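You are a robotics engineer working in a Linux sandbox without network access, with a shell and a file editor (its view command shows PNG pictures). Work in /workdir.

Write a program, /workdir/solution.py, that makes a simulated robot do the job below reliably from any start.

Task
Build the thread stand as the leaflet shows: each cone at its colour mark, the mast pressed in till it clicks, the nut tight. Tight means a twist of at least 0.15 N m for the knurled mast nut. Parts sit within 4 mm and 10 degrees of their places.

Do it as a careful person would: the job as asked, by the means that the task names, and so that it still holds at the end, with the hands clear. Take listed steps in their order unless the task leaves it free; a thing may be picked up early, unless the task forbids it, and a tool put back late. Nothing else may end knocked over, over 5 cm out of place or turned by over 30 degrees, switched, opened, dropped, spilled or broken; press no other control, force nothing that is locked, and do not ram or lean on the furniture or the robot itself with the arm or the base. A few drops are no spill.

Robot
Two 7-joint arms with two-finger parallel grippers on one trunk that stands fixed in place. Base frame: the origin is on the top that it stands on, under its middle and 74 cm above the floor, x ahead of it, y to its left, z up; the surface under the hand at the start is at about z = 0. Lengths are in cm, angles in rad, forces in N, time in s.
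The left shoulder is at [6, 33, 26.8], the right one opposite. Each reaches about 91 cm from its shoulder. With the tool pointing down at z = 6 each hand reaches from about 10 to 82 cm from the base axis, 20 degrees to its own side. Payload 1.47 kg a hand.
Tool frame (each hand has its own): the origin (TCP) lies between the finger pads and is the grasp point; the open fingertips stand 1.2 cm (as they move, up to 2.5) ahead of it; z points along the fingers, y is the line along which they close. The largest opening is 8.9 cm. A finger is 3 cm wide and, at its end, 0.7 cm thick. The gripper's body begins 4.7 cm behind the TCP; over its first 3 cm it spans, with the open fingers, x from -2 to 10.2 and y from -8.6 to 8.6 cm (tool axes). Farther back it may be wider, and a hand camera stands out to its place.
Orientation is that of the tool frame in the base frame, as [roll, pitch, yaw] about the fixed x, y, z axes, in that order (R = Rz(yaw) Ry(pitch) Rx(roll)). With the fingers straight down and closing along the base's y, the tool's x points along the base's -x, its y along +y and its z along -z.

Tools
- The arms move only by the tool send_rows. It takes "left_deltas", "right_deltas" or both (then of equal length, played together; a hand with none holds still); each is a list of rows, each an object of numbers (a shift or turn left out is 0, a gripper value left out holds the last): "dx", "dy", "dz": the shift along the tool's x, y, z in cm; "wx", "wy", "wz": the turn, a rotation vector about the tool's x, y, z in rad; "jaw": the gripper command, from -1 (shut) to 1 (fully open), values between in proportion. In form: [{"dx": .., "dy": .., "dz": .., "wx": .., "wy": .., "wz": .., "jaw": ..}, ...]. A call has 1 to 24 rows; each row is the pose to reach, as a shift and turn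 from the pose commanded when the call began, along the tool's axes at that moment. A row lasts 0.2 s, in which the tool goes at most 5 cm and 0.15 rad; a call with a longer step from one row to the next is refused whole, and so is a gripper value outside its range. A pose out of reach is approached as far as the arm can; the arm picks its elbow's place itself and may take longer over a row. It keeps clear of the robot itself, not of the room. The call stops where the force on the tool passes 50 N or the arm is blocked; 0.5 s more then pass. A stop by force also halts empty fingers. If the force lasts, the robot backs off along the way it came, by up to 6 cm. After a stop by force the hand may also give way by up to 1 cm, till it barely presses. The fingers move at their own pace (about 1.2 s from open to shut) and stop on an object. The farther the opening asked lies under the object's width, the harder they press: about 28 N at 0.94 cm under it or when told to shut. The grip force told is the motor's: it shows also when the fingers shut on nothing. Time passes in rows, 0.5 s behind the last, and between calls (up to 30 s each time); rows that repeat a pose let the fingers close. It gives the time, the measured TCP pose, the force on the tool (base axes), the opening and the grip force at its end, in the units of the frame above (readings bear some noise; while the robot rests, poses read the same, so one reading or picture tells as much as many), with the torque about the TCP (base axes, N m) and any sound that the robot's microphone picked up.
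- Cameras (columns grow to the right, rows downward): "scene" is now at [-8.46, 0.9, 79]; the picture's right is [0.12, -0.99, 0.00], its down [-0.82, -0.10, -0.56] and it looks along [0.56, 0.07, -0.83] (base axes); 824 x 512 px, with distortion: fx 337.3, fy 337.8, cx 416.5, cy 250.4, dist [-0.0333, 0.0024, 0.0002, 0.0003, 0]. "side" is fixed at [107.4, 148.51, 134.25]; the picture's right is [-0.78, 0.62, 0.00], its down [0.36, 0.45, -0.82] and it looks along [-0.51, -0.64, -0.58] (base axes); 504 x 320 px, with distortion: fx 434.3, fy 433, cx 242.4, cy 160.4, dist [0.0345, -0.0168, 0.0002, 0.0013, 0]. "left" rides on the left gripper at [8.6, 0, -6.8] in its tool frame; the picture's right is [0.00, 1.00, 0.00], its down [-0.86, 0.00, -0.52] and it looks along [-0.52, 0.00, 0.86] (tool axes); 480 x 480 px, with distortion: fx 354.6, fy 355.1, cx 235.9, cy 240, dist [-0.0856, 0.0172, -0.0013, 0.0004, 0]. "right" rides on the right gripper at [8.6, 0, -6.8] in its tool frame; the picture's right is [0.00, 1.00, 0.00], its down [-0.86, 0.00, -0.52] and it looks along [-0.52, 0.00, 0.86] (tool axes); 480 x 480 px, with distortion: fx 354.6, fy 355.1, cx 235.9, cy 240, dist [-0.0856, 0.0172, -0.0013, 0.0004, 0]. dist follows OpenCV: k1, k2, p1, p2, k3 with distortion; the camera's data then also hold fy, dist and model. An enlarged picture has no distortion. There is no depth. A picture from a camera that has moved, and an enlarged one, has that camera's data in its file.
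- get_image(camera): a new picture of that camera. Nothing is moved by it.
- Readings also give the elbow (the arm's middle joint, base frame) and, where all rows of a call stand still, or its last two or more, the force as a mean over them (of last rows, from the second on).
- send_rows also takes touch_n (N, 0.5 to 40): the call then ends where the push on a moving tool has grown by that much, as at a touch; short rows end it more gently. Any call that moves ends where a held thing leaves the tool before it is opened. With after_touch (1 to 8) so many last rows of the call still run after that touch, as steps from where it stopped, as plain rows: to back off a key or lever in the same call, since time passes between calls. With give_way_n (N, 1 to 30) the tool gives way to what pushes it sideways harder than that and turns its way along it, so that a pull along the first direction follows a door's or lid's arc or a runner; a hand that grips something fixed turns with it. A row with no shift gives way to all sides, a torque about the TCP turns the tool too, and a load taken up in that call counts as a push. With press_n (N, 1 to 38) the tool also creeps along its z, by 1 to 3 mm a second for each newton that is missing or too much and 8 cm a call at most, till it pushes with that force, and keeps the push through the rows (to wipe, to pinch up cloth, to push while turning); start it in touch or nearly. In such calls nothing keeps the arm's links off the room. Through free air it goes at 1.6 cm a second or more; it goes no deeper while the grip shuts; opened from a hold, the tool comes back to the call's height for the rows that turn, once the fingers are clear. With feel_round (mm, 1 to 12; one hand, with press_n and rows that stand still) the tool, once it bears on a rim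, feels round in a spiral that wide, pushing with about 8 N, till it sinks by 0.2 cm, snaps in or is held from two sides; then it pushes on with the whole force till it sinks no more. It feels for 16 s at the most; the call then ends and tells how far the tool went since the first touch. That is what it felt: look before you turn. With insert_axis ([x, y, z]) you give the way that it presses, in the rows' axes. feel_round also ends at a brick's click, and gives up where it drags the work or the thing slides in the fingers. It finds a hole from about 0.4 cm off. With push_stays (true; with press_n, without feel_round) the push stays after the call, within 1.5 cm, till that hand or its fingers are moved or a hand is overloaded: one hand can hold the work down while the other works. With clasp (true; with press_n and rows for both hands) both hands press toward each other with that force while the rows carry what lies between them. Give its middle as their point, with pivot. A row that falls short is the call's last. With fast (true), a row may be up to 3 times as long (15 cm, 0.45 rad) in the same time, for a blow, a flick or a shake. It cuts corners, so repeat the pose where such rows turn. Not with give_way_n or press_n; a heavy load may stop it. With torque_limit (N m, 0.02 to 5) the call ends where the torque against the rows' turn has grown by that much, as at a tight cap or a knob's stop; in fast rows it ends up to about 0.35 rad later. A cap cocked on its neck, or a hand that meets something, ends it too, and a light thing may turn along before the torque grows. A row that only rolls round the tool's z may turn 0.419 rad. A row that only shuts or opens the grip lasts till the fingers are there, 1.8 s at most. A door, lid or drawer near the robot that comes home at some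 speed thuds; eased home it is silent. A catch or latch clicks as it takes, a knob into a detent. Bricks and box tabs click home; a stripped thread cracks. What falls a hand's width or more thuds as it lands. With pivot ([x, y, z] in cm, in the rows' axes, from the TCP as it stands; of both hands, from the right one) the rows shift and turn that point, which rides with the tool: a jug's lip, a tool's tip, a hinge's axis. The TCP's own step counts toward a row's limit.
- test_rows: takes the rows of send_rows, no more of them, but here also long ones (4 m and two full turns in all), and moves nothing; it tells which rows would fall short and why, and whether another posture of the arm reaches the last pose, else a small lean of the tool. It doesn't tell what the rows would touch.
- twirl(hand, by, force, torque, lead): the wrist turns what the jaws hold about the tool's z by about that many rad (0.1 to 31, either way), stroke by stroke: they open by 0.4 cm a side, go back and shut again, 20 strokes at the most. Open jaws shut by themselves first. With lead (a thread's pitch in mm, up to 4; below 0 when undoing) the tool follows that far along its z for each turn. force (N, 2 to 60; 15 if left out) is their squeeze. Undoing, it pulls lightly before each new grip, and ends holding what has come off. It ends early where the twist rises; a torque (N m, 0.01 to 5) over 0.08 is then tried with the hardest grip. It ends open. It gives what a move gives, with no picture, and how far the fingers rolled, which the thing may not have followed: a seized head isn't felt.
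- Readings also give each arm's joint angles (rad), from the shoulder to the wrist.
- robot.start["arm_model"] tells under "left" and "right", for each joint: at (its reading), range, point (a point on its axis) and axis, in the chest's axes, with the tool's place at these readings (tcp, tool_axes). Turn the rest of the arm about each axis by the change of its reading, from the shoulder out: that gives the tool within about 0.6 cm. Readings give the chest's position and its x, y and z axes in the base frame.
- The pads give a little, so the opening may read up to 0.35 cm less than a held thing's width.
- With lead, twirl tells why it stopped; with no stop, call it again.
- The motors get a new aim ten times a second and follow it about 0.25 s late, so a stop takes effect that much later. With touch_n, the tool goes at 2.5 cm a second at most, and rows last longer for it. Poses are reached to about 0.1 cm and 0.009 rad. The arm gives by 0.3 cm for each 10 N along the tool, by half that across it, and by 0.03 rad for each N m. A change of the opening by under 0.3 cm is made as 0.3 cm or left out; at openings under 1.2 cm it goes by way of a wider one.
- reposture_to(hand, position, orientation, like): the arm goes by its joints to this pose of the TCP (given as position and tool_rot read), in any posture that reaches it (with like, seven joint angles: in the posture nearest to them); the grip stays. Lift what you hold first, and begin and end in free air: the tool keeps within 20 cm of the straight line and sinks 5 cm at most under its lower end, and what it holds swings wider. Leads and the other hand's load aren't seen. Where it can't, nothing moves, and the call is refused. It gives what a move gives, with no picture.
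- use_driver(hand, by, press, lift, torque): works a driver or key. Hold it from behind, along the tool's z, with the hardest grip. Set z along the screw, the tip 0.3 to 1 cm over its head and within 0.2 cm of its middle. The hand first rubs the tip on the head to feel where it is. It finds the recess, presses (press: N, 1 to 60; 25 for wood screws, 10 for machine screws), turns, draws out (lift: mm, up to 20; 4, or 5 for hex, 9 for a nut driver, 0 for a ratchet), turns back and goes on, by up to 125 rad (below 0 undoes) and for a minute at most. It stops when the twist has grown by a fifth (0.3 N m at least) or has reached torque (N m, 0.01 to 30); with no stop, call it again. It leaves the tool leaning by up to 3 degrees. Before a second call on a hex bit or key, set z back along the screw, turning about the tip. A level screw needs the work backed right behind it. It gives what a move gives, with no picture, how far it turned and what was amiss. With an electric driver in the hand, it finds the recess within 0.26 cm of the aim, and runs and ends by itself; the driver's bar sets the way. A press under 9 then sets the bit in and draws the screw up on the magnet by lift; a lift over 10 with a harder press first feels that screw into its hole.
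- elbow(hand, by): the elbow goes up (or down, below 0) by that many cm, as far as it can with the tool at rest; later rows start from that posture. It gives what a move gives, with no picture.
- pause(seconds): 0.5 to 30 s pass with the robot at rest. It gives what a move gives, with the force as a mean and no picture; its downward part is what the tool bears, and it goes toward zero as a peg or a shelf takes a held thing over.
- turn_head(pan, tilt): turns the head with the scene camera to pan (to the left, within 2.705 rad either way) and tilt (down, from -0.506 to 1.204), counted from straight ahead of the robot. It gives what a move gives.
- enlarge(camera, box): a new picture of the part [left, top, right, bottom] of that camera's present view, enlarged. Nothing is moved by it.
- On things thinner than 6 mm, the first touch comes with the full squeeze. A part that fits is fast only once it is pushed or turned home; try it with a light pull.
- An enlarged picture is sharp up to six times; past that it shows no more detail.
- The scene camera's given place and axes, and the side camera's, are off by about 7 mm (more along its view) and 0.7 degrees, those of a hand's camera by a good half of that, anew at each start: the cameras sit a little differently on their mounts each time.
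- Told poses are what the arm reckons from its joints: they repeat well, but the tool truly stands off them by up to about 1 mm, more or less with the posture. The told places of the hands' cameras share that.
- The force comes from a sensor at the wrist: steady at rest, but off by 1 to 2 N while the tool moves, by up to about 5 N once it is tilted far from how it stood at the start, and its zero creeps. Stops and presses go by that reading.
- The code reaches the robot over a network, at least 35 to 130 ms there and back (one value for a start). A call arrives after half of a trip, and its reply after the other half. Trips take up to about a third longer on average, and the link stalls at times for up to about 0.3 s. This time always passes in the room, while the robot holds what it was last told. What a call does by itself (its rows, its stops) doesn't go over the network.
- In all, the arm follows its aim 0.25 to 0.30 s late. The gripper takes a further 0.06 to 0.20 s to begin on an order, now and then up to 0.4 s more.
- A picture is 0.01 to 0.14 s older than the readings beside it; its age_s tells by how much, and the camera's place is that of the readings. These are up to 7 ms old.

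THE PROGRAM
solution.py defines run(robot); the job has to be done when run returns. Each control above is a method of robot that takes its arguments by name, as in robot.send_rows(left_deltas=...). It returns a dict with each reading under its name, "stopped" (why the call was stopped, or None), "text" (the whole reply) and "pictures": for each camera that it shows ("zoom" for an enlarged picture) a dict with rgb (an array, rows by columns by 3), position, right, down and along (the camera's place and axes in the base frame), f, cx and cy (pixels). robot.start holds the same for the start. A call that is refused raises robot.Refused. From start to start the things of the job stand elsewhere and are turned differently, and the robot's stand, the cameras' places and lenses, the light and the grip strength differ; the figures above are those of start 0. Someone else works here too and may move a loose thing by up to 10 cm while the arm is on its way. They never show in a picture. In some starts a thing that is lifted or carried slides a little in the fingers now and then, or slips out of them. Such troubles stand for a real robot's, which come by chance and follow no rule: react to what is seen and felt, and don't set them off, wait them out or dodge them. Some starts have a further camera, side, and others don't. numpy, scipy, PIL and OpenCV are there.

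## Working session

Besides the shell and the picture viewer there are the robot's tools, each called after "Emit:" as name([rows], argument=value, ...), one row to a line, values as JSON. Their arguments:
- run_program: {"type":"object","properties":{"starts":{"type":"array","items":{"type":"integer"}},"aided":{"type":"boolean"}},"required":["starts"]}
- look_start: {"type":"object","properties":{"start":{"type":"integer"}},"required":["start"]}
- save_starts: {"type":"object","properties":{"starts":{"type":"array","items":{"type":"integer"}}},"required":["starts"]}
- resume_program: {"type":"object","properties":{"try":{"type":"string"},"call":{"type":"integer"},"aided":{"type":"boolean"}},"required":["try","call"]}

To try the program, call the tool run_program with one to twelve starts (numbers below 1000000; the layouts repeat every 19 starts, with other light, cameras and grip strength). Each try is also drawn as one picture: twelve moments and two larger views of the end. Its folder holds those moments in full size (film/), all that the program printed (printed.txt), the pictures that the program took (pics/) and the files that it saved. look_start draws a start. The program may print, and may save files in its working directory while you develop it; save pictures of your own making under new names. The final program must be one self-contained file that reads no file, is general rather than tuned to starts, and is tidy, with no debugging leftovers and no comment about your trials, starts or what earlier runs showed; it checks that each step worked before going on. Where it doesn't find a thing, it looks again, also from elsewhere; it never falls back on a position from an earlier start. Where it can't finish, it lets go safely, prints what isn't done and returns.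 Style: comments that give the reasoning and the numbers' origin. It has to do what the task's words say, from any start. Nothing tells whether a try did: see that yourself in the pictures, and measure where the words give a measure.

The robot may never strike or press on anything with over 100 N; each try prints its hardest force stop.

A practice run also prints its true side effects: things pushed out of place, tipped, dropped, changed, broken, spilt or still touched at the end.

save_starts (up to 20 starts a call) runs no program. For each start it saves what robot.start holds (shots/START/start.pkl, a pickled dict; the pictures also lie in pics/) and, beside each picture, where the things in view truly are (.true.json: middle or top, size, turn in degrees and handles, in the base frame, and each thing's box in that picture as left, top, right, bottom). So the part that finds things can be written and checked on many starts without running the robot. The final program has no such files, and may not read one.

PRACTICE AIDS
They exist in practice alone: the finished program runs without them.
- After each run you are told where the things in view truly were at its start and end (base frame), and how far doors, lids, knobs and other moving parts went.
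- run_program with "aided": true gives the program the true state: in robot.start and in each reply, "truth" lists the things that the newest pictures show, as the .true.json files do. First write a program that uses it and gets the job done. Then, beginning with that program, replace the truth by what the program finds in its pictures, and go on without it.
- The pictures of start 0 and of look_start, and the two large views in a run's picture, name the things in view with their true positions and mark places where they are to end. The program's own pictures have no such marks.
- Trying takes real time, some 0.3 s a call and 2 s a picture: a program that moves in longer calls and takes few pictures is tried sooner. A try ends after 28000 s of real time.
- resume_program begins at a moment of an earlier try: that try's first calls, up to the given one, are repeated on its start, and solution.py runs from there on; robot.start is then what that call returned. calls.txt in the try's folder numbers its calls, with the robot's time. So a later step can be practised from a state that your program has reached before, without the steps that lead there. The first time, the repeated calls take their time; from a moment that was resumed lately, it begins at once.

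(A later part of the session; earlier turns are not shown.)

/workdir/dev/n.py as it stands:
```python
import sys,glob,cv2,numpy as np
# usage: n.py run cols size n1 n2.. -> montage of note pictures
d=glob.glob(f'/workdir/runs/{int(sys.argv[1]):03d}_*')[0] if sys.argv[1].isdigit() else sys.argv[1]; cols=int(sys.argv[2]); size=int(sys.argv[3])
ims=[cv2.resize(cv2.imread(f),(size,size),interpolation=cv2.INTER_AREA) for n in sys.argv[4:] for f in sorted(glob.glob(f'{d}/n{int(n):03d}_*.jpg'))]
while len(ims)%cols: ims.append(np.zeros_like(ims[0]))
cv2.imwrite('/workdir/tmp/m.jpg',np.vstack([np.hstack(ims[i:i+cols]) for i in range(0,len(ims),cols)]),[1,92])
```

```bash
cd /workdir && cat src/g_plan.py
```

```text
# ---------------------------------------------------------------------------
# Choosing grasps. A hand always comes straight down to a grasp or a seat and
# leaves straight up, so a lying part is stood up by a grasp that leans.
# ---------------------------------------------------------------------------

Grasp = namedtuple("Grasp", "cost tool width")            # tool is posed in the part's frame
Stop = namedtuple("Stop", "cost part tool hover joints")       # joints hold the tool at hover
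Plan = namedtuple("Plan", "cost hand grasp pick seats")

# For each part: the stretch of its z that the pads may hold, and the heights
# on it that they aim at.
HOLDS = {
    "pin": ((0, 9), (7.3, 4.5)),
    "saucer": ((0, 1.2), (0.75, 0.4)),
    "holder": ((0, 3.4), (1.7, 2.5)),
    **{colour: ((0.72, 7.5), (5.2, 3.8)) for colour in CONE_COLOURS},
    "mast": ((0, 16.5), (14.5, 12.5, 8.5)),
    "guide": ((0, 1.0), (0.35, 0.55)),
    "nut": ((0.8, 2.0), (1.2, 1.45, 1.0)),
}
# Points of a pad (across it, back from the tip) that may meet such a height.
# Those near a corner let a leaning finger hold what lies close to the table.
PAD_POINTS = ((0, 1.4), (0, 0.85), (0, 0.55), (0, 0.33), (0.7, 0.6), (-0.7, 0.6), (-1.05, 0.7),
              (0.8, 0.36), (-0.8, 0.36))
LEAST_PLAY = 0.8       # the open jaws exceed a part's width by this much at least
EASY = 3.0             # about the cost of a carry with room all round and the hand leaning by 45 degrees


@lru_cache(maxsize=None)
def grasps(kind):
    """Grasps that close square to the part's z, at every lean about the line
    along which they close. A short part that lies in a corner or on its edge
    can also be taken by its two faces, to be laid down otherwise."""
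    shape, ((low, high), heights), found = SHAPES[kind], HOLDS[kind], []
    levels, across = np.arange(low + 0.025, high, 0.05), np.arange(0, 3, 0.02)
    for facing in spin(2, [0, np.pi / 2] if kind == "mast" else [0]):
        solid = shape.distance(levels[:, None, None] * UP + across[:, None] * facing[:, 1]) <= 0.005
        widths = 2 * (solid * across).max(1)
        for lean, height, (x, back) in itertools.product(np.arange(-11, 13) * np.pi / 12, heights, PAD_POINTS):
            turn = facing @ spin(1, lean) @ DOWN
            # How deep inside the 3 by 4 cm pad each level of the part lies.
            on_pad = (levels - height)[:, None] * turn[2] + [x, 0, -back]
            inside = np.minimum(np.minimum(1.55 - abs(on_pad[:, 0]), -0.1 - on_pad[:, 2]), 4.1 + on_pad[:, 2])
            width = widths[inside > 0].max()
            tool = pose(height * UP - turn @ [x, 0, finger_reach(width) - back], turn)
            hold = min(0.05 * np.clip(inside, 0, 0.6).sum(), 1.2)
            if gaps(carried(tool, gripper_balls(width + LEAST_PLAY)), [Thing(kind, pose())], -np.inf).min() > 0.25:
                found.append(Grasp(0.5 / (hold + 0.05) + 0.1 * heights.index(height), tool, width))
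    if kind in ("holder", "nut", "guide"):
        length, turn = np.ptp(shape.hull[:, 2]), spin(0, np.pi / 2)
        # Fingers that reach far under a tilted guide would right it again as they leave.
        backs = (-0.3,) if kind == "guide" else (0.7, 0.35, 0.05, -0.2)
        for x, back in itertools.product((0, 0.6, -0.6, 1.1, -1.1), backs):
            tool = pose(shape.middle - turn @ [x, 0, finger_reach(length) - back], turn)
            found.append(Grasp(1.5 + 0.3 * abs(x) - back, tool, length))
    return found


def alike(thing):
    """Turns about its z that leave a part looking the same. For a round part
    that lies, one of them puts its y level."""
    if thing.shape.boxes:
        return np.array([pose(turn=spin(2, angle)) for angle in (0, np.pi)])
    level = np.arctan2(thing.pose[2, 1], thing.pose[2, 0]) if abs(thing.axis[2]) < 0.999 else 0.0
    return np.array([pose(turn=spin(2, level + angle)) for angle in np.arange(24) * TAU / 24])


def lean_cost(tools):
    """An upright hand is the most exact and sees best; a level one costs 2."""
    lean = np.arccos(np.clip(-tools[..., 2, 2], -1, 1))
    return np.where(lean < 1.6, 0.8 * lean ** 2, np.inf)


def room(tools, opening, things, floor=-np.inf, rises=(0, 0.7, 1.5, 3, 4.5, 6, 8)):
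    """For each tool pose, the gripper's least gap on its way straight up."""
    balls = carried(tools, gripper_balls(opening))
    return np.min([gaps(balls + [0, 0, rise, 0], things, floor).min(-1) for rise in rises], 0)


def best_stop(hand, part, grasp, limit=np.inf, steady=False):
    """Of all alike ways to hold a part with this grasp where it is, the one
    with the most room and the easiest posture, or if steady, with little turn
    from how the hand stands; None if it costs over the limit."""
    flat = [thing for thing in hand.rig.things if thing.kind in BEARERS]
    solid = [thing for thing in hand.rig.things if thing.kind not in BEARERS and thing is not part]
    tools, wide = part.pose @ alike(part) @ grasp.tool, grasp.width + LEAST_PLAY
    cost = lean_cost(tools)
    if steady:
        cost = cost + Rotation.from_matrix(hand.tool[:3, :3].T @ tools[:, :3, :3]).magnitude()
    else:
        # With the hand's camera on the far side, the fingers leave the scene
        # camera a free view, and the two see the part from opposite sides.
        cost = cost + 0.25 * (1 - tools[:, :3, 0] @ unit(part.middle * [1, 1, 0]))
    # Heights are known best, so the fingers may come closest to what bears the
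    # part. They reach farthest when shut.
    for least, ample, way in ((0.12, 0.25, (grasp.width, flat, 0, [0])), (0.12, 0.25, (wide, flat, 0, [0])),
                              (0.15, 0.9, (wide, solid))):
        tools, cost = tools[cost < limit], cost[cost < limit]
        if not len(tools):
            return None
        gap = room(tools, *way)
        cost = cost + np.where(gap < least, np.inf, np.clip((ample - gap) / (ample - least), 0, 1) ** 2)

    best = None
    for i in np.argsort(cost):
        if cost[i] >= limit:
            break
        # Up there the load clears the clutter, and the empty fingers the part.
        fingers, heights = (carried(tools[i], gripper_balls(wide)) @ [0, 0, 1, -1]).min(), specks(part)[:, 2]
        lift = max(CRUISE - min(fingers, heights.min()), heights.max() + FREE_AIR + 0.2 - fingers, 5.0)
        hover = shifted(tools[i], lift * UP)
        strain, chain = hand.posture([tools[i], between(tools[i], hover, 0.5), hover])
        if cost[i] + 0.4 * strain < limit:
            best = Stop(cost[i] + 0.4 * strain, part, tools[i], hover, chain[-1])
            limit = best.cost - 0.05
    return best


def best_seat(hand, seats, grasp, limit=np.inf):
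    """The best stop for letting go at any of the seats (extra cost, part)."""
    best = None
    for extra, seat in seats:
        stop = best_stop(hand, seat, grasp, limit - extra)
        if stop is not None:
            best = stop._replace(cost=stop.cost + extra)
            limit = best.cost
    return best


def plan_carry(hands, part, seats, picks):
    """The cheapest way to take a part and set it at one of the seats without a
    new grasp, or None. picks keeps what was worked out for taking this part."""
    options = []
    for number, grasp in enumerate(grasps(part.kind)):
        leans = [lean_cost(thing.pose @ alike(thing) @ grasp.tool).min() for thing in (part, seats[0][1])]
        options.append((grasp.cost + sum(leans), number, grasp))
    best, limit = None, 8.0
    for bound, number, grasp in sorted(options):
        # Postures always cost something, and a slightly better plan isn't worth the search.
        if bound + 0.4 > limit:
            break
        for hand in hands:
            if (hand, number) not in picks:
                picks[hand, number] = best_stop(hand, part, grasp)
            pick = picks[hand, number]
            seat = pick and best_seat(hand, seats, grasp, limit - grasp.cost - pick.cost)
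            if seat:
                limit = grasp.cost + pick.cost + seat.cost
                best = Plan(limit, hand, grasp, pick, seats)
    return best


def free_spots(part, things):
    """Level places with room all round, in easy reach of both arms first."""
    others = [thing for thing in things if thing is not part]
    places = table_grid(1.5)
    places = places[(places[:, 0] > 33) & (places[:, 0] < 63) & (abs(places[:, 1]) < 55)]
    heights = ground_height(places[:, None] + (part.shape.radius + 1.5) * AROUND, others)
    places[:, 2] = heights.max(1)
    places = places[(np.ptp(heights, axis=1) < 0.1) & (places[:, 2] < BOARD_TOP + 0.1)]
    space = np.min([thing.distance(places + 1.5 * UP) for thing in others if thing.kind != "board"], 0)
    merit = np.minimum(space, 9) - 0.07 * abs(places[:, 1]) - 0.15 * abs(places[:, 0] - 47)
    merit[space < part.shape.radius + 1.5] = -np.inf
    spots = []
    while len(spots) < 4 and np.isfinite(merit).any():
        spots.append(places[merit.argmax()])
        merit[np.linalg.norm(places - spots[-1], axis=1) < 9] = -np.inf
    return spots


def resting_seats(part, spot, standing):
    """The part standing at a spot, or lying there in several headings. Each way
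    is a list of seats: a leaning finger may reach the table just before it."""
    taper = next(((t.r0 - t.r1) / (t.z1 - t.z0) for t in part.shape.tubes[:1]), 0.0)
    # Let go at a slant under 82 degrees, a saucer falls open side up. That
    # serves to turn one over, since no single grasp makes half a turn.
    slant = 1.15 if part.kind == "saucer" else np.pi / 2 + taper
    turns = [np.eye(3)] if standing else spin(2, np.arange(8) * TAU / 8) @ spin(0, slant)
    if part.kind == "guide":
        turns = spin(2, np.arange(4) * np.pi / 4)
    ways = []
    for turn in turns:
        place = pose(spot - turn @ part.shape.middle, turn)
        place = shifted(place, (spot[2] - apply(place, part.shape.hull)[:, 2].min()) * UP)
        ways.append([(0.0, part.at(place)), (0.8, part.at(shifted(place, 0.35 * UP)))])
    return ways


def resting_places(part, things):
    """Seats on the table: standing if the part stands firmly, else lying."""
    ways = [True] * (part.kind not in ("pin", "mast")) + [False] * (part.kind != "guide")
    return [rest for spot in free_spots(part, things) for standing in ways
            for rest in resting_seats(part, spot, standing)]


def plan_detour(rig, part, seats):
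    """A carry to a free spot, from where another grasp reaches the seats. The
    guide, if it stands on its edge, is tilted where it is and falls eyelets up."""
    picks = {}
    if part.kind == "guide" and abs(part.axis[2]) < 0.5:
        tilt = pose(part.middle, least_turn(part.axis, unit(part.axis + UP))) @ pose(-part.middle)
        with rig.supposing(part, part.at(shifted(part.pose, -10 * UP))):
            return plan_carry(rig.hands, part, [(0.0, part.at(tilt @ part.pose))], picks)
    for rest in resting_places(part, rig.things):
        if plan := plan_carry(rig.hands, part, rest, picks):
            with rig.supposing(part, rest[0][1]):
                if plan_carry(rig.hands, rest[0][1], seats, {}):
                    return plan
    return None


def plan_next(rig, parts, seats, loose):
    """The next carry that brings one of the parts toward the seats. Where no
    single grasp will do, the part is first set down at a free spot. Where none
    can be got at, a loose neighbour is moved out of the way; else None."""
    plans = []
    for part in parts:
        plans += filter(None, [plan_carry(rig.hands, part, seats, {})])
        if plans and plans[-1].cost < EASY:
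            break
    if plans:
        return min(plans, key=lambda plan: plan.cost)
    for part in parts:
        if plan := plan_detour(rig, part, seats):
            return plan
    spans = [(min(part.distance(specks(thing)[:, :3]).min() for part in parts), thing)
             for thing in loose if thing not in parts]
    for span, thing in sorted(spans, key=lambda pair: pair[0]):
        picks = {}
        for rest in resting_places(thing, rig.things) if span < 5 else ():
            if plan := plan_carry(rig.hands, thing, rest, picks):
                return plan
    return None
```

```bash
cd /workdir && grep -n "plan nut" runs/029_start120/log.txt | head; L=$(grep -n "plan nut" runs/029_start120/log.txt | head -1 | cut -d: -f1); tail -n +$L runs/029_start120/log.txt | grep -v "aim reset\|confirm" | cut -c1-230 | head -220
```

```text
631:plan nut [44.02 11.36  1.3 ] left cost 2.9 direct [ 1.98  0.    1.54 -0.   -2.09 -0.  ]
713:plan nut [41.17 19.18  2.48] left cost 2.5 direct [ 1.83  0.    2.04 -0.   -2.36 -0.  ]
779:plan nut [ 46.31 -22.39   1.29] right cost 2.5 direct [ 1.98  0.    1.54 -0.   -2.09 -0.  ]
836:plan nut [ 46.62 -22.45   1.28] right cost 2.6 direct [ 1.98  0.    1.54 -0.   -2.09 -0.  ]
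plan nut [44.02 11.36  1.3 ] left cost 2.9 direct [ 1.98  0.    1.54 -0.   -2.09 -0.  ]
   #586 1073.5s l send_ 1 [0. 0. 0.]  p [51.94 -4.27 24.22] F [ 0.7 -0.2 -0.1] w 4.51 0.0 
spot nut [44.02 11.38  1.29] [-0.    0.02 -0.  ] sup 0.61 1.00 [n67]
   #591 1079.9s l send_ 1 [-0.03  0.    0.01]  p [44.12 10.81 15.79] F [0.7 0.  0. ] w 4.51 0.1 
   #592 1085.3s l send_ 24 [ 6.14 -0.   10.29] {'touch_n': 5} p [44.11 10.85  3.76] F [ 0.7  0.  -0.1] w 4.51 0.0 
   #593 1086.2s l send_ 1 [0.26 0.   0.43] {'touch_n': 5} p [44.1  10.81  3.32] F [ 0.7  0.  -0.1] w 4.51 0.1 
   #594 1087.6s l send_ 1 [0. 0. 0.]  p [44.08 10.82  3.3 ] F [ 0.7 -0.1 -0.2] w 2.53 25.1 
grip 2.53 for 2.56 off [-0.01 -0.02  0.3 ]
   #595 1089.3s l send_ 5 [-1.02  0.   -1.72]  p [44.11 10.86  5.31] F [ 0.6  0.1 -0.9] w 2.53 25.4 
   #596 1091.3s l send_ 7 [-5.37  0.   -9.  ]  p [44.09 10.78 15.78] F [ 0.7 -0.1 -0.7] w 2.53 25.5 
   #599 1097.9s l send_ 2 [-1.57 -0.01  0.9 ] {'touch_n': 5} p [50.21 -5.29 23.73] F [ 0.7 -0.2 -1.1] w 2.53 25.8 
  slide 0.35 0.70 [11.71  0.11 -9.54  0.   18.22  0.  ]
gauge nut load [ 12.16   0.16 -10.03   1.06  18.3    0.39] base [ 0.3  -0.17 -0.04] 0.03 play [ 0.   -0.08] scene [-0.34 -0.08  0.14] sup [0.71 1.   0.99 0.09 0.   0.   0.   0.   0.76 0.19 0.68 0.12] [n68]
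   #603 1103.8s l send_ 12 [-3.1   0.04  1.8 ] {'touch_n': 5} p [50.25 -5.32 21.62] F [ 1.4 -0.2  0.1] w 2.53 25.2 stopped in row 10 (left hand): TOUCH
!! TROUBLE the left hand met something 
== checkpoint 19r1 call 603 t 1103.8 cpu 170 real 1399
   #604 1105.4s l send_ 5 [ 1.45  0.05 -1.37]  p [50.19 -5.37 23.66] F [ 0.5  0.  -1. ] w 2.53 25.4 
   #605 1106.5s l send_ 2 [ 1.44  0.05 -1.36]  p [50.22 -5.33 25.57] F [ 0.6 -0.1 -1.2] w 2.53 25.3 
follow stand 0.76 [-0.05  0.01  0.   -0.    0.   -0.  ] [n69]
restock {} hints [] traces []
== checkpoint 19f2 call 611 t 1110.7 cpu 179 real 1419
   #614 1124.2s l send_ 4 [-2.22 -0.07  2.5 ] {'touch_n': 5} p [50.18 -5.33 22.54] F [ 0.6  0.  -0.9] w 2.53 25.5 
  slide 0.56 0.55 [-12.08  -0.03  14.26  -0.11   4.58   0.  ]
gauge nut load [ 0.03 -0.08  0.32  0.6   0.38  0.12] base [ 0.66  0.3  -0.14] 0.05 play [-0.02 -0.34] scene [-0.21 -0.51  0.32] sup [ 0.65  1.    0.94  0.13 -0.17  0.07 -0.25  0.18  0.82  0.28  0.78  0.36] [n70]
   #618 1128.9s l send_ 8 [-1.52 -0.04  1.74] {'touch_n': 5} p [50.14 -5.36 21.89] F [ 0.3 -0.2  0.4] w 2.53 25.4 stopped in row 5 (left hand): TOUCH
!! TROUBLE the left hand met something 
== checkpoint 19r2 call 618 t 1128.9 cpu 180 real 1442
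   #619 1130.5s l send_ 5 [ 1.33  0.04 -1.5 ]  p [50.16 -5.33 23.87] F [ 0.7 -0.2 -1. ] w 2.53 25.2 
   #620 1131.6s l send_ 2 [ 1.33  0.04 -1.5 ]  p [50.09 -5.32 25.86] F [ 0.7 -0.1 -0.9] w 2.53 25.5 
follow stand 0.76 [-0.07 -0.03 -0.   -0.    0.   -0.  ] [n71]
restock {} hints [] traces []
== checkpoint 19f3 call 626 t 1135.8 cpu 187 real 1461
   #629 1149.2s l send_ 4 [-2.18 -0.1   2.49] {'touch_n': 5} p [50.05 -5.35 22.62] F [ 0.6 -0.1 -1. ] w 2.53 25.5 
  slide 0.64 0.61 [-11.35  -0.03  13.6    0.     4.58  -0.  ]
gauge nut load [-0.08 -0.09 -0.14  0.53 -0.31  0.1 ] base [ 0.16  0.31 -0.04] 0.02 play [-0.13 -0.34] scene [ 0.13 -0.13  0.23] sup [ 0.66  1.    0.95  0.13  0.38  0.07 -0.37  0.04  0.83  0.27  0.81  0.36] [n72]
   #633 1154.2s l send_ 8 [-1.55 -0.07  1.78] {'touch_n': 5} p [50.09 -5.4  21.87] F [0.3 0.4 0.3] w 2.53 25.6 stopped in row 5 (left hand): TOUCH
!! TROUBLE the left hand met something 
== checkpoint 19r3 call 633 t 1154.2 cpu 189 real 1487
   #634 1155.9s l send_ 5 [ 1.32  0.06 -1.5 ]  p [50.11 -5.39 23.93] F [ 0.8 -0.3 -0.9] w 2.53 25.7 
   #635 1157.1s l send_ 2 [ 1.35  0.07 -1.54]  p [50.1  -5.37 25.98] F [ 0.6  0.  -1. ] w 2.53 25.3 
follow stand 0.76 [-0.02 -0.03 -0.   -0.    0.   -0.  ] [n73]
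restock {} hints [] traces []
== checkpoint 19f4 call 641 t 1161.5 cpu 197 real 1508
   #643 1179.2s l send_ 24 [ 7.07 -0.2   6.25] {'touch_n': 4} p [42.02 17.62  6.74] F [ 0.7 -0.1 -0.8] w 2.53 25.6 
   #644 1180.6s l send_ 4 [ 1.18 -0.03  1.04] {'touch_n': 4} p [42.02 17.63  5.12] F [ 0.7 -0.1 -0.9] w 2.53 25.4 
   #645 1183.6s l send_ 10 [ 0.6  -0.02  0.53] {'touch_n': 2.5} p [41.96 17.65  4.46] F [0.9 0.2 0. ] w 2.53 24.9 stopped in row 10 (left hand): TOUCH
   #646 1184.8s l send_ 1 [0. 0. 0.]  p [41.95 17.66  4.45] F [ 0.9 -0.1 -0.1] w 3.52 0.1 
   #647 1186.5s l send_ 5 [-1.5   0.04 -1.32]  p [41.96 17.68  6.48] F [ 0.8  0.1 -0.3] w 3.52 0.0 
   #648 1188.5s l send_ 7 [-7.24  0.21 -6.41]  p [42.01 17.63 16.11] F [ 0.7  0.3 -0.3] w 3.52 0.1 
!! TROUBLE the part had to be set down for a new grasp 
== checkpoint 19r4 call 648 t 1188.5 cpu 198 real 1540
follow stand 0.76 [ 0. -0. -0. -0.  0. -0.] [n74]
   #  fit nut [40.88 18.98  2.2 ] 0.54 0.93 own 0.53 gap -0.05
   #  fit nut [41.12 18.93  2.39] 0.45 0.94 own 0.45 gap -0.03
   #  fit nut [41.08 19.01  2.46] 0.44 0.94 own 0.44 gap -0.09
   #  fit nut [40.83 18.89  2.45] 0.32 0.90 own 0.32 gap -0.03
   #  fit nut [41.15 19.14  2.46] 0.45 1.00 own 0.45 gap -0.01
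   #  fit nut [41.23 19.16  2.2 ] 0.45 0.88 own 0.45 gap -0.00
   #  fit nut [41.06 19.15  2.34] 0.41 0.90 own 0.41 gap -0.09
   #  fit nut [41.11 19.27  2.48] 0.41 0.90 own 0.40 gap -0.00
   #  fit nut [40.75 19.01  2.45] 0.33 0.96 own 0.33 gap -0.04
   #  fit nut [41.19 18.71  2.44] 0.39 0.74 own 0.39 gap 0.04
   #  fit nut [40.7  18.96  2.39] 0.31 0.84 own 0.31 gap 0.01
   #  fit nut [41.35 19.07  2.38] 0.26 0.99 own 0.25 gap 0.00
   #  fit nut [41.26 19.06  2.52] 0.31 0.88 own 0.30 gap 0.05
restock {'nut': 1} hints [array([41.15, 19.14,  2.46])] traces [array([42.  , 17.  ,  2.48])]
   #  fit nut [41.22 19.13  2.17] 0.45 0.95 own 0.45 gap -0.04
   #  fit nut [41.34 18.98  2.42] 0.42 0.90 own 0.41 gap -0.21
   #  fit nut [41.28 19.01  2.27] 0.46 0.95 own 0.45 gap -0.14
   #  fit nut [41.17 19.18  2.47] 0.47 0.98 own 0.47 gap -0.01
   #  fit nut [41.21 19.16  2.3 ] 0.40 0.88 own 0.40 gap 0.01
   #  fit nut [41.03 18.99  2.28] 0.36 0.89 own 0.36 gap -0.10
   #  fit nut [41.1  19.    2.53] 0.32 0.93 own 0.32 gap 0.12
   #  fit nut [41.27 19.02  2.46] 0.34 0.94 own 0.34 gap -0.09
   #  fit nut [40.9  18.96  2.5 ] 0.33 0.92 own 0.33 gap 0.02
   #  fit nut [41.25 19.07  2.4 ] 0.31 0.91 own 0.31 gap -0.12
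   #  fit nut [41.34 18.76  2.25] 0.39 0.79 own 0.39 gap -0.15
   #  fit nut [41.21 19.17  2.17] 0.29 0.93 own 0.29 gap -0.24
  looked round [41.15 19.14  2.46] still missing {} [n75]
== checkpoint 19f5 call 662 t 1219.0 cpu 216 real 1582
plan nut [41.17 19.18  2.48] left cost 2.5 direct [ 1.83  0.    2.04 -0.   -2.36 -0.  ]
   #663 1229.0s l send_ 1 [0. 0. 0.]  p [46.21 27.11 22.54] F [ 0.6 -0.2 -0.2] w 4.51 0.1 
spot nut [41.2  19.2   2.48] [0.03 0.02 0.  ] sup 0.67 0.92 [n76]
   #667 1234.8s l send_ 1 [-0.04 -0.03  0.02]  p [41.21 18.21 15.6 ] F [ 0.6 -0.1 -0.2] w 4.51 0.1 
   #668 1240.0s l send_ 23 [ 7.91 -0.    8.07] {'touch_n': 5} p [41.22 18.15  4.29] F [ 0.5 -0.1 -0.3] w 4.51 0.0 
   #669 1241.5s l send_ 1 [0. 0. 0.]  p [41.21 18.15  4.28] F [ 0.8  0.  -0.2] w 2.53 25.3 
grip 2.53 for 2.56 off [-0.1  -0.33 -0.41]
   #670 1242.9s l send_ 4 [-1.4   0.   -1.43]  p [41.22 18.16  6.34] F [ 0.7  0.  -1. ] w 2.53 24.6 
   #671 1245.0s l send_ 7 [-6.5   0.   -6.63]  p [41.2  18.16 15.61] F [ 0.5  0.1 -0.9] w 2.53 25.4 
   #673 1250.2s l send_ 2 [-1.17 -0.    1.17] {'touch_n': 5} p [50.33 -5.25 24.3 ] F [ 0.7 -0.1 -1. ] w 2.53 25.0 
  slide 0.13 0.67 [ -8.2   -0.06  12.51   0.   -16.04  -0.  ]
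gauge nut load [ -8.02  -0.61  12.56   0.29 -12.3   -0.06] base [ 0.41  0.08 -0.14] 0.04 play [-0.   -0.32] scene [-0.09 -0.06  0.17] sup [0.66 0.92 0.95 0.09 0.   0.   0.   0.   0.83 0.28 0.79 0.37] [n77]
   #677 1255.0s l send_ 5 [-1.37  0.06  0.33] {'touch_n': 5} p [49.74 -5.67 23.13] F [ 0.5  0.2 -1.1] w 2.53 24.9 
   miss mm [ 0.33 -0.29] [ 0.33 -0.29]
   #678 1257.9s l send_ 11 [-0.86 -0.    0.55] {'touch_n': 3} p [49.81 -5.73 22.05] F [ 0.6  0.  -1.2] w 2.53 25.7 
   #679 1259.3s l send_ 4 [-0.2  -0.    0.13] {'touch_n': 3} p [49.81 -5.74 21.83] F [ 0.8 -0.1 -1.1] w 2.53 24.8 
   lowered to 18.62 for 18.90 [ 0.8 -0.1 -1.1]
   #680 1260.6s l send_ 1 [0. 0. 0.]  p [49.81 -5.74 21.83] F [ 0.7  0.  -0.3] w 3.52 0.1  heard: thud
   #681 1262.2s l send_ 5 [ 1.68  0.01 -1.08]  p [49.8  -5.72 23.85] F [ 0.5 -0.1 -0.7] w 3.52 0.0 
   #682 1263.3s l send_ 2 [ 1.78  0.01 -1.14]  p [49.8  -5.7  25.99] F [ 0.5 -0.1 -0.5] w 3.52 0.0 
height nut [-0.01 -0.01 -0.07] sup 0.18 0.86 [n78]
!! TROUBLE the nut isn't seen at its place 
== checkpoint 19r5 call 684 t 1264.4 cpu 220 real 1636
follow stand 0.76 [-0.04 -0.01  0.   -0.    0.   -0.  ] [n79]
height nut [0.01 0.02 0.58] sup 0.04 0.89 [n80]
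   #  fit nut [ 46.67 -22.94   1.31] 0.52 1.00 own 0.52 gap 0.14
   #  fit nut [ 46.86 -22.36   1.21] 0.53 0.95 own 0.53 gap 0.01
   #  fit nut [ 46.38 -22.54   0.98] 0.51 0.91 own 0.51 gap -0.07
   #  fit nut [ 46.8  -22.58   1.25] 0.53 0.99 own 0.53 gap -0.02
   #  fit nut [ 46.53 -22.28   1.23] 0.55 0.92 own 0.54 gap 0.01
   #  fit nut [ 46.7  -22.67   1.25] 0.48 1.00 own 0.48 gap -0.03
   #  fit nut [ 46.41 -22.42   1.22] 0.61 0.91 own 0.61 gap -0.06
   #  fit nut [ 46.35 -22.77   1.15] 0.55 1.00 own 0.55 gap -0.09
   #  fit nut [ 46.7  -22.84   1.29] 0.53 0.96 own 0.53 gap 0.01
   #  fit nut [ 46.3  -22.62   1.24] 0.39 0.94 own 0.39 gap -0.10
   #  fit nut [ 46.79 -22.75   1.  ] 0.34 1.00 own 0.34 gap -0.11
   #  fit nut [ 46.44 -22.41   1.17] 0.40 0.93 own 0.40 gap -0.03
   #  fit nut [ 46.64 -22.92   1.34] 0.48 0.88 own 0.48 gap 0.07
   #  fit nut [ 46.39 -22.62   1.19] 0.42 0.97 own 0.42 gap 0.02
   #  fit nut [ 46.71 -22.51   1.23] 0.43 0.97 own 0.43 gap -0.05
   #  fit nut [ 46.43 -22.43   1.2 ] 0.61 0.91 own 0.61 gap -0.08
   #  fit nut [ 46.39 -22.66   1.27] 0.36 0.96 own 0.36 gap -0.01
   #  fit nut [ 46.3  -22.74   1.24] 0.30 1.00 own 0.30 gap -0.04
   #  fit nut [ 46.5  -22.91   1.3 ] 0.33 0.95 own 0.33 gap 0.03
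   #  fit nut [ 46.67 -22.83   1.2 ] 0.26 1.00 own 0.26 gap 0.01
restock {'nut': 1} hints [array([ 46.41, -22.42,   1.22])] traces [array([51.87, -4.21, 19.9 ])]
   #  fit nut [ 46.45 -22.54   0.88] 0.43 0.93 own 0.43 gap -0.14
   #  fit nut [ 46.61 -22.33   1.14] 0.49 0.94 own 0.49 gap -0.08
   #  fit nut [ 46.73 -22.65   1.05] 0.49 0.95 own 0.48 gap -0.17
   #  fit nut [ 46.35 -22.77   1.17] 0.46 0.94 own 0.45 gap -0.07
   #  fit nut [ 46.49 -22.58   1.28] 0.45 0.95 own 0.43 gap 0.08
   #  fit nut [ 46.31 -22.39   1.36] 0.52 0.90 own 0.52 gap 0.08
   #  fit nut [ 46.37 -22.64   1.21] 0.37 0.93 own 0.35 gap 0.05
   #  fit nut [ 46.44 -22.42   1.17] 0.34 0.93 own 0.34 gap -0.04
   #  fit nut [ 46.7  -22.68   1.3 ] 0.38 0.93 own 0.38 gap 0.03
   #  fit nut [ 46.79 -22.6    1.24] 0.35 0.94 own 0.35 gap -0.03
   #  fit nut [ 46.62 -22.5    1.34] 0.29 1.00 own 0.28 gap 0.06
   #  fit nut [ 46.31 -22.39   1.35] 0.52 0.90 own 0.52 gap 0.07
   #  fit nut [ 46.57 -22.64   1.25] 0.34 0.95 own 0.33 gap 0.18
   #  fit nut [ 46.64 -22.8    1.31] 0.47 0.85 own 0.47 gap 0.03
   #  fit nut [ 46.3  -22.64   1.36] 0.29 0.93 own 0.29 gap 0.08
   #  fit nut [ 46.29 -22.59   1.23] 0.30 0.91 own 0.30 gap -0.12
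   #  fit nut [ 46.59 -22.95   1.29] 0.42 0.76 own 0.42 gap 0.01
  looked round [ 46.41 -22.42   1.22] still missing {} [n81]
== checkpoint 19f6 call 710 t 1314.8 cpu 244 real 1698
plan nut [ 46.31 -22.39   1.29] right cost 2.5 direct [ 1.98  0.    1.54 -0.   -2.09 -0.  ]
   #711 1326.8s r send_ 1 [0. 0. 0.]  p [ 43.34 -22.4   22.51] F [-0.3  0.2 -0.3] w 3.92 0.1 
spot nut [ 46.28 -22.35   1.28] [-0.04  0.04 -0.  ] sup 0.66 1.00 [n82]
   #715 1333.8s r send_ 1 [-0.04  0.    0.02]  p [ 46.55 -22.78  15.74] F [ 0.   0.1 -0.4] w 3.92 0.1 
   #716 1339.2s r send_ 24 [ 5.77  0.   10.51] {'touch_n': 5} p [ 46.51 -22.73   3.75] F [ 0.2  0.2 -0.2] w 3.92 0.0 
   #717 1340.1s r send_ 1 [0.24 0.   0.44] {'touch_n': 5} p [ 46.55 -22.75   3.24] F [ 0.  -0.1 -0.4] w 3.92 0.1 
   #718 1341.5s r send_ 1 [0. 0. 0.]  p [ 46.56 -22.75   3.25] F [ 0.2  0.  -0.2] w 2.53 25.7 
grip 2.53 for 2.56 off [ 0.12  0.1  -0.29]
   #719 1343.2s r send_ 5 [-0.96  0.   -1.75]  p [ 46.49 -22.72   5.26] F [-0.1  0.1 -1.2] w 2.53 25.8 
   #720 1344.8s r send_ 7 [-5.05  0.   -9.2 ]  p [ 46.54 -22.74  13.94] F [ 0.1  0.  -0.4] w 1.52 0.1 stopped in row 6 (right hand): the held thing left the tool; the commanded pose is now the measured one
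!! TROUBLE the nut slipped out of the right hand 
== checkpoint 19r6 call 720 t 1344.8 cpu 246 real 1722
   #721 1346.3s r send_ 4 [-0.88  0.   -1.61]  p [ 46.55 -22.75  15.78] F [-0.3  0.1 -0.6] w 1.52 0.0 
follow stand 0.76 [ 0.  0.  0.  0. -0.  0.] [n83]
   #  fit nut [ 46.96 -23.     1.27] 0.53 1.00 own 0.51 gap 0.08
   #  fit nut [ 46.34 -22.5    1.01] 0.61 0.82 own 0.61 gap -0.06
   #  fit nut [ 47.08 -22.58   1.18] 0.43 0.95 own 0.43 gap -0.05
   #  fit nut [ 46.66 -22.85   1.12] 0.55 0.99 own 0.54 gap -0.12
   #  fit nut [ 47.12 -22.6    1.26] 0.50 0.95 own 0.50 gap -0.01
   #  fit nut [ 46.99 -22.75   1.26] 0.47 1.00 own 0.47 gap -0.02
   #  fit nut [ 46.73 -22.5    1.21] 0.61 0.90 own 0.61 gap -0.07
   #  fit nut [ 46.95 -22.56   1.23] 0.47 0.98 own 0.46 gap 0.07
   #  fit nut [ 47.04 -22.55   1.24] 0.43 0.95 own 0.43 gap -0.04
   #  fit nut [ 47.09 -23.     1.24] 0.49 0.88 own 0.47 gap -0.04
   #  fit nut [ 46.89 -23.     1.32] 0.32 0.93 own 0.31 gap 0.05
   #  fit nut [ 46.8  -22.71   1.22] 0.30 1.00 own 0.30 gap 0.04
   #  fit nut [ 47.1  -22.81   0.99] 0.36 1.00 own 0.36 gap -0.07
   #  fit nut [ 46.75 -22.51   1.19] 0.61 0.89 own 0.61 gap -0.09
   #  fit nut [ 46.64 -22.68   1.24] 0.41 0.94 own 0.40 gap -0.10
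   #  fit nut [ 46.77 -22.5    1.14] 0.40 0.94 own 0.40 gap -0.05
   #  fit nut [ 46.56 -22.72   1.33] 0.38 0.90 own 0.38 gap 0.06
   #  fit nut [ 46.39 -22.66   1.29] 0.36 0.90 own 0.36 gap -0.09
   #  fit nut [ 46.71 -22.41   1.25] 0.30 1.00 own 0.30 gap -0.02
   #  fit nut [ 46.87 -22.92   1.3 ] 0.29 0.99 own 0.29 gap 0.03
   #  fit nut [ 46.72 -22.33   1.25] 0.28 0.99 own 0.28 gap -0.03
restock {'nut': 1} hints [array([ 46.73, -22.5 ,   1.21])] traces [array([ 46.27, -22.33,  11.97])]
   #  fit nut [ 46.98 -22.67   1.13] 0.49 0.95 own 0.49 gap -0.10
   #  fit nut [ 46.82 -22.9    1.46] 0.39 0.93 own 0.38 gap 0.27
   #  fit nut [ 46.77 -22.62   0.83] 0.43 0.94 own 0.43 gap -0.22
   #  fit nut [ 46.92 -22.38   1.16] 0.50 0.93 own 0.49 gap -0.07
   #  fit nut [ 46.73 -22.83   1.13] 0.45 0.95 own 0.45 gap -0.11
   #  fit nut [ 46.68 -22.66   1.37] 0.31 0.98 own 0.31 gap 0.18
   #  fit nut [ 46.62 -22.45   1.35] 0.53 0.92 own 0.53 gap 0.07
   #  fit nut [ 46.94 -22.51   1.35] 0.28 0.98 own 0.28 gap 0.07
   #  fit nut [ 46.62 -22.45   1.35] 0.53 0.92 own 0.53 gap 0.07
   #  fit nut [ 46.78 -22.61   1.04] 0.33 0.94 own 0.33 gap -0.01
   #  fit nut [ 47.03 -22.76   1.25] 0.35 0.93 own 0.35 gap -0.02
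   #  fit nut [ 46.77 -22.49   1.14] 0.35 0.94 own 0.34 gap -0.06
   #  fit nut [ 47.09 -22.65   1.27] 0.35 0.94 own 0.35 gap 0.00
   #  fit nut [ 47.04 -22.99   1.27] 0.44 0.77 own 0.43 gap -0.00
   #  fit nut [ 46.87 -23.01   1.32] 0.39 0.81 own 0.38 gap 0.05
   #  fit nut [ 46.54 -22.75   1.32] 0.30 0.93 own 0.29 gap 0.04
   #  fit nut [ 46.47 -22.6    1.06] 0.35 0.89 own 0.35 gap -0.18
   #  fit nut [ 46.64 -22.69   1.14] 0.27 0.95 own 0.27 gap -0.15
   #  fit nut [ 46.85 -22.42   1.26] 0.28 0.95 own 0.28 gap -0.01
  looked round [ 46.73 -22.5    1.21] still missing {} [n84]
== checkpoint 19f7 call 735 t 1376.2 cpu 269 real 1769
plan nut [ 46.62 -22.45   1.28] right cost 2.6 direct [ 1.98  0.    1.54 -0.   -2.09 -0.  ]
   #736 1389.2s r send_ 1 [0. 0. 0.]  p [ 43.69 -22.52  22.58] F [ 0.2  0.1 -0.3] w 3.33 0.0 
spot nut [ 46.58 -22.41   1.28] [-0.04  0.05 -0.  ] sup 0.64 1.00 [n85]
   #740 1396.2s r send_ 1 [-0.05  0.01  0.03]  p [ 46.92 -22.78  15.8 ] F [ 0.   0.1 -0.5] w 3.33 0.1 
   #741 1401.6s r send_ 24 [ 5.83  0.   10.48] {'touch_n': 5} p [ 46.85 -22.84   3.77] F [-0.2  0.2 -0.4] w 3.33 0.0 
   #742 1402.4s r send_ 1 [ 0.24 -0.    0.44] {'touch_n': 5} p [ 46.91 -22.85   3.25] F [ 0.   0.4 -0.7] w 3.33 0.0 
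   #743 1403.7s r send_ 1 [0. 0. 0.]  p [ 46.92 -22.85   3.24] F [ 0.1  0.3 -0.5] w 2.56 26.4 
grip 2.56 for 2.56 off [ 0.5  -0.27 -0.35]
   #744 1405.3s r send_ 5 [-0.97  0.   -1.75]  p [ 46.83 -22.84   5.27] F [-0.1  0.3 -1.3] w 2.56 27.6 
   #745 1407.4s r send_ 7 [-5.1   0.   -9.17]  p [ 46.84 -22.85  15.8 ] F [-0.5  0.6 -1.1] w 2.56 26.5 
   #748 1412.9s r send_ 2 [-1.52 -0.    0.88] {'touch_n': 5} p [50.21 -5.31 23.85] F [-0.3  0.5 -0.7] w 2.53 26.1 
  slide 0.16 0.55 [ 1.18 -0.06 -4.27  0.   -9.17  0.  ]
gauge nut load [ 1.14 -0.18 -4.36 -0.04 -8.92 -0.04] base [-0.1  -0.07 -0.15] 0.05 play [-0.   -0.28] scene [-0.11  0.19  0.66] sup [0.49 0.82 0.98 0.09 0.   0.   0.61 0.53 0.84 0.27 0.81 0.36] [n86]
   #752 1419.2s r send_ 10 [-2.31  0.04  1.62] {'touch_n': 5} p [50.43 -5.19 21.06] F [-0.5  0.5 -0.8] w 2.53 25.7 
   miss mm [ 0.27 -0.14] [ 0.27 -0.14]
   #753 1420.8s r send_ 11 [-0.97 -0.    0.37] {'touch_n': 3} p [50.46 -5.23 20.86] F [-0.3  0.3  0.3] w 2.53 25.9 stopped in row 5 (right hand): TOUCH
   lowered to 19.74 for 18.90 [-0.3  0.3  0.3]
   #754 1422.6s r send_ 9 [-0.78 -0.    0.3 ] {'touch_n': 7} p [50.45 -5.23 20.85] F [-0.2  0.4  1. ] w 2.53 25.4 stopped in row 6 (right hand): TOUCH
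```

```bash
cd /workdir && python3 dev/n.py runs/029_start120 3 520 67 68 70 76 77 86; ls runs/029_start120/n0{67,68,70,76,77,86}_*; L=$(grep -n "lowered to 19.74" runs/029_start120/log.txt | head -1 | cut -d: -f1); tail -n +$L runs/029_start120/log.txt | grep -v "aim reset\|confirm" | cut -c1-230 | head -60
```

```text
runs/029_start120/n067_0.jpg
runs/029_start120/n068_0.jpg
runs/029_start120/n068_1.jpg
runs/029_start120/n070_0.jpg
runs/029_start120/n070_1.jpg
runs/029_start120/n076_0.jpg
runs/029_start120/n077_0.jpg
runs/029_start120/n077_1.jpg
runs/029_start120/n086_0.jpg
runs/029_start120/n086_1.jpg
   lowered to 19.74 for 18.90 [-0.3  0.3  0.3]
   #754 1422.6s r send_ 9 [-0.78 -0.    0.3 ] {'touch_n': 7} p [50.45 -5.23 20.85] F [-0.2  0.4  1. ] w 2.53 25.4 stopped in row 6 (right hand): TOUCH
   lowered to 19.74 for 18.90 [-0.2  0.4  1. ]
   #755 1429.5s r send_ 4 [0. 0. 0.] {'press_n': 6, 'feel_round': 4} p [50.15 -5.25 20.27] F [ 0.  -0.3  0.9] w 2.53 26.1 stopped in row 4 (right hand): it sank and bears again, or is held from two sides; the commanded pose is now
   felt to 19.16 [ 0.  -0.3  0.9]
   #756 1430.8s r send_ 1 [0. 0. 0.]  p [50.15 -5.25 20.26] F [0.1 0.6 0. ] w 3.55 0.0 
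   #757 1432.4s r send_ 5 [ 1.87  0.01 -0.71]  p [50.17 -5.24 22.23] F [-0.3  0.8 -0.6] w 3.55 0.1 
   #758 1433.7s r send_ 3 [ 3.11  0.01 -1.18]  p [50.18 -5.35 25.56] F [-0.2  0.6 -0.4] w 3.55 0.1 
height nut [ 0.03  0.04 -0.19] sup 0.70 0.83 [n87]
== checkpoint 20t1 call 760 t 1434.8 cpu 274 real 1860
   #763 1442.7s l send_ 1 [0. 0. 0.]  p [25.97 60.04 36.  ] F [ 0.4 -0.2 -0.1] w 4.51 0.0 
spot nut [51.9  -4.21 19.89] [ 0.06  0.03 -0.01] sup 0.68 1.00 [n88]
   #768 1448.3s l send_ 1 [ 0.05 -0.03  0.01]  p [51.83 -4.24 26.59] F [ 0.6 -0.3 -0.2] w 4.51 0.0 
   #769 1451.2s l send_ 11 [-0.01 -0.02  5.  ] {'touch_n': 5} p [51.89 -4.25 21.57] F [ 0.6 -0.3 -0.1] w 4.51 0.0 
   #770 1452.6s l send_ 1 [0. 0. 0.]  p [51.89 -4.24 21.58] F [0.4 0.7 0.3] w 2.53 24.1 
grip 2.53 for 2.56 off [-0.01 -0.3  -0.1 ]
   #771 1455.1s l send_ 8 [0. 0. 0.] {'press_n': 4, 'torque_limit': 0.2} p [51.86 -4.25 21.55] F [-0.3 -0.3  3.7] w 2.53 24.2 
   #772 1506.2s l twirl 1 [] {'by': 12.0, 'force': 15, 'torque': 0.2, 'lead': 1.0} p [51.85 -4.21 21.25] F [ 0.4 -0.5 -0.1] w 3.81 0.1  fingers rolled: 12.008 strokes: 6
   #773 1550.1s l twirl 1 [] {'by': 12.0, 'force': 15, 'torque': 0.2, 'lead': 1.0} p [51.91 -4.19 21.1 ] F [ 0.4 -0.3 -0.2] w 3.81 0.1  fingers rolled: 12.008 strokes: 5
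   #774 1601.6s l twirl 1 [] {'by': 12.0, 'force': 15, 'torque': 0.2, 'lead': 1.0} p [51.91 -4.16 20.86] F [ 0.5 -0.4 -0.3] w 3.81 0.1  fingers rolled: 12.008 strokes: 5
   #775 1614.4s l twirl 1 [] {'by': 12.0, 'force': 15, 'torque': 0.2, 'lead': 1.0} p [51.9  -4.18 20.88] F [ 0.5 -0.2 -0.4] w 3.81 0.0 the twist at the wrist rose to the torque asked for fingers rolled: 0.157 strokes: 2
   #776 1616.0s l send_ 5 [ 0.   -0.03 -2.  ]  p [51.89 -4.17 22.94] F [ 0.3 -0.2 -0.4] w 3.81 0.1 
   #777 1617.2s l send_ 3 [ 0.01 -0.06 -3.72]  p [51.85 -4.16 26.57] F [ 0.3 -0.2 -0.5] w 3.81 0.0 
height nut [-0.01  0.03 -0.01] sup 0.71 1.00 [n89]
nut rolled 36.181 True -0.005989076668477367
== checkpoint end call 782 t 1622.4 cpu 275 real 2281
```

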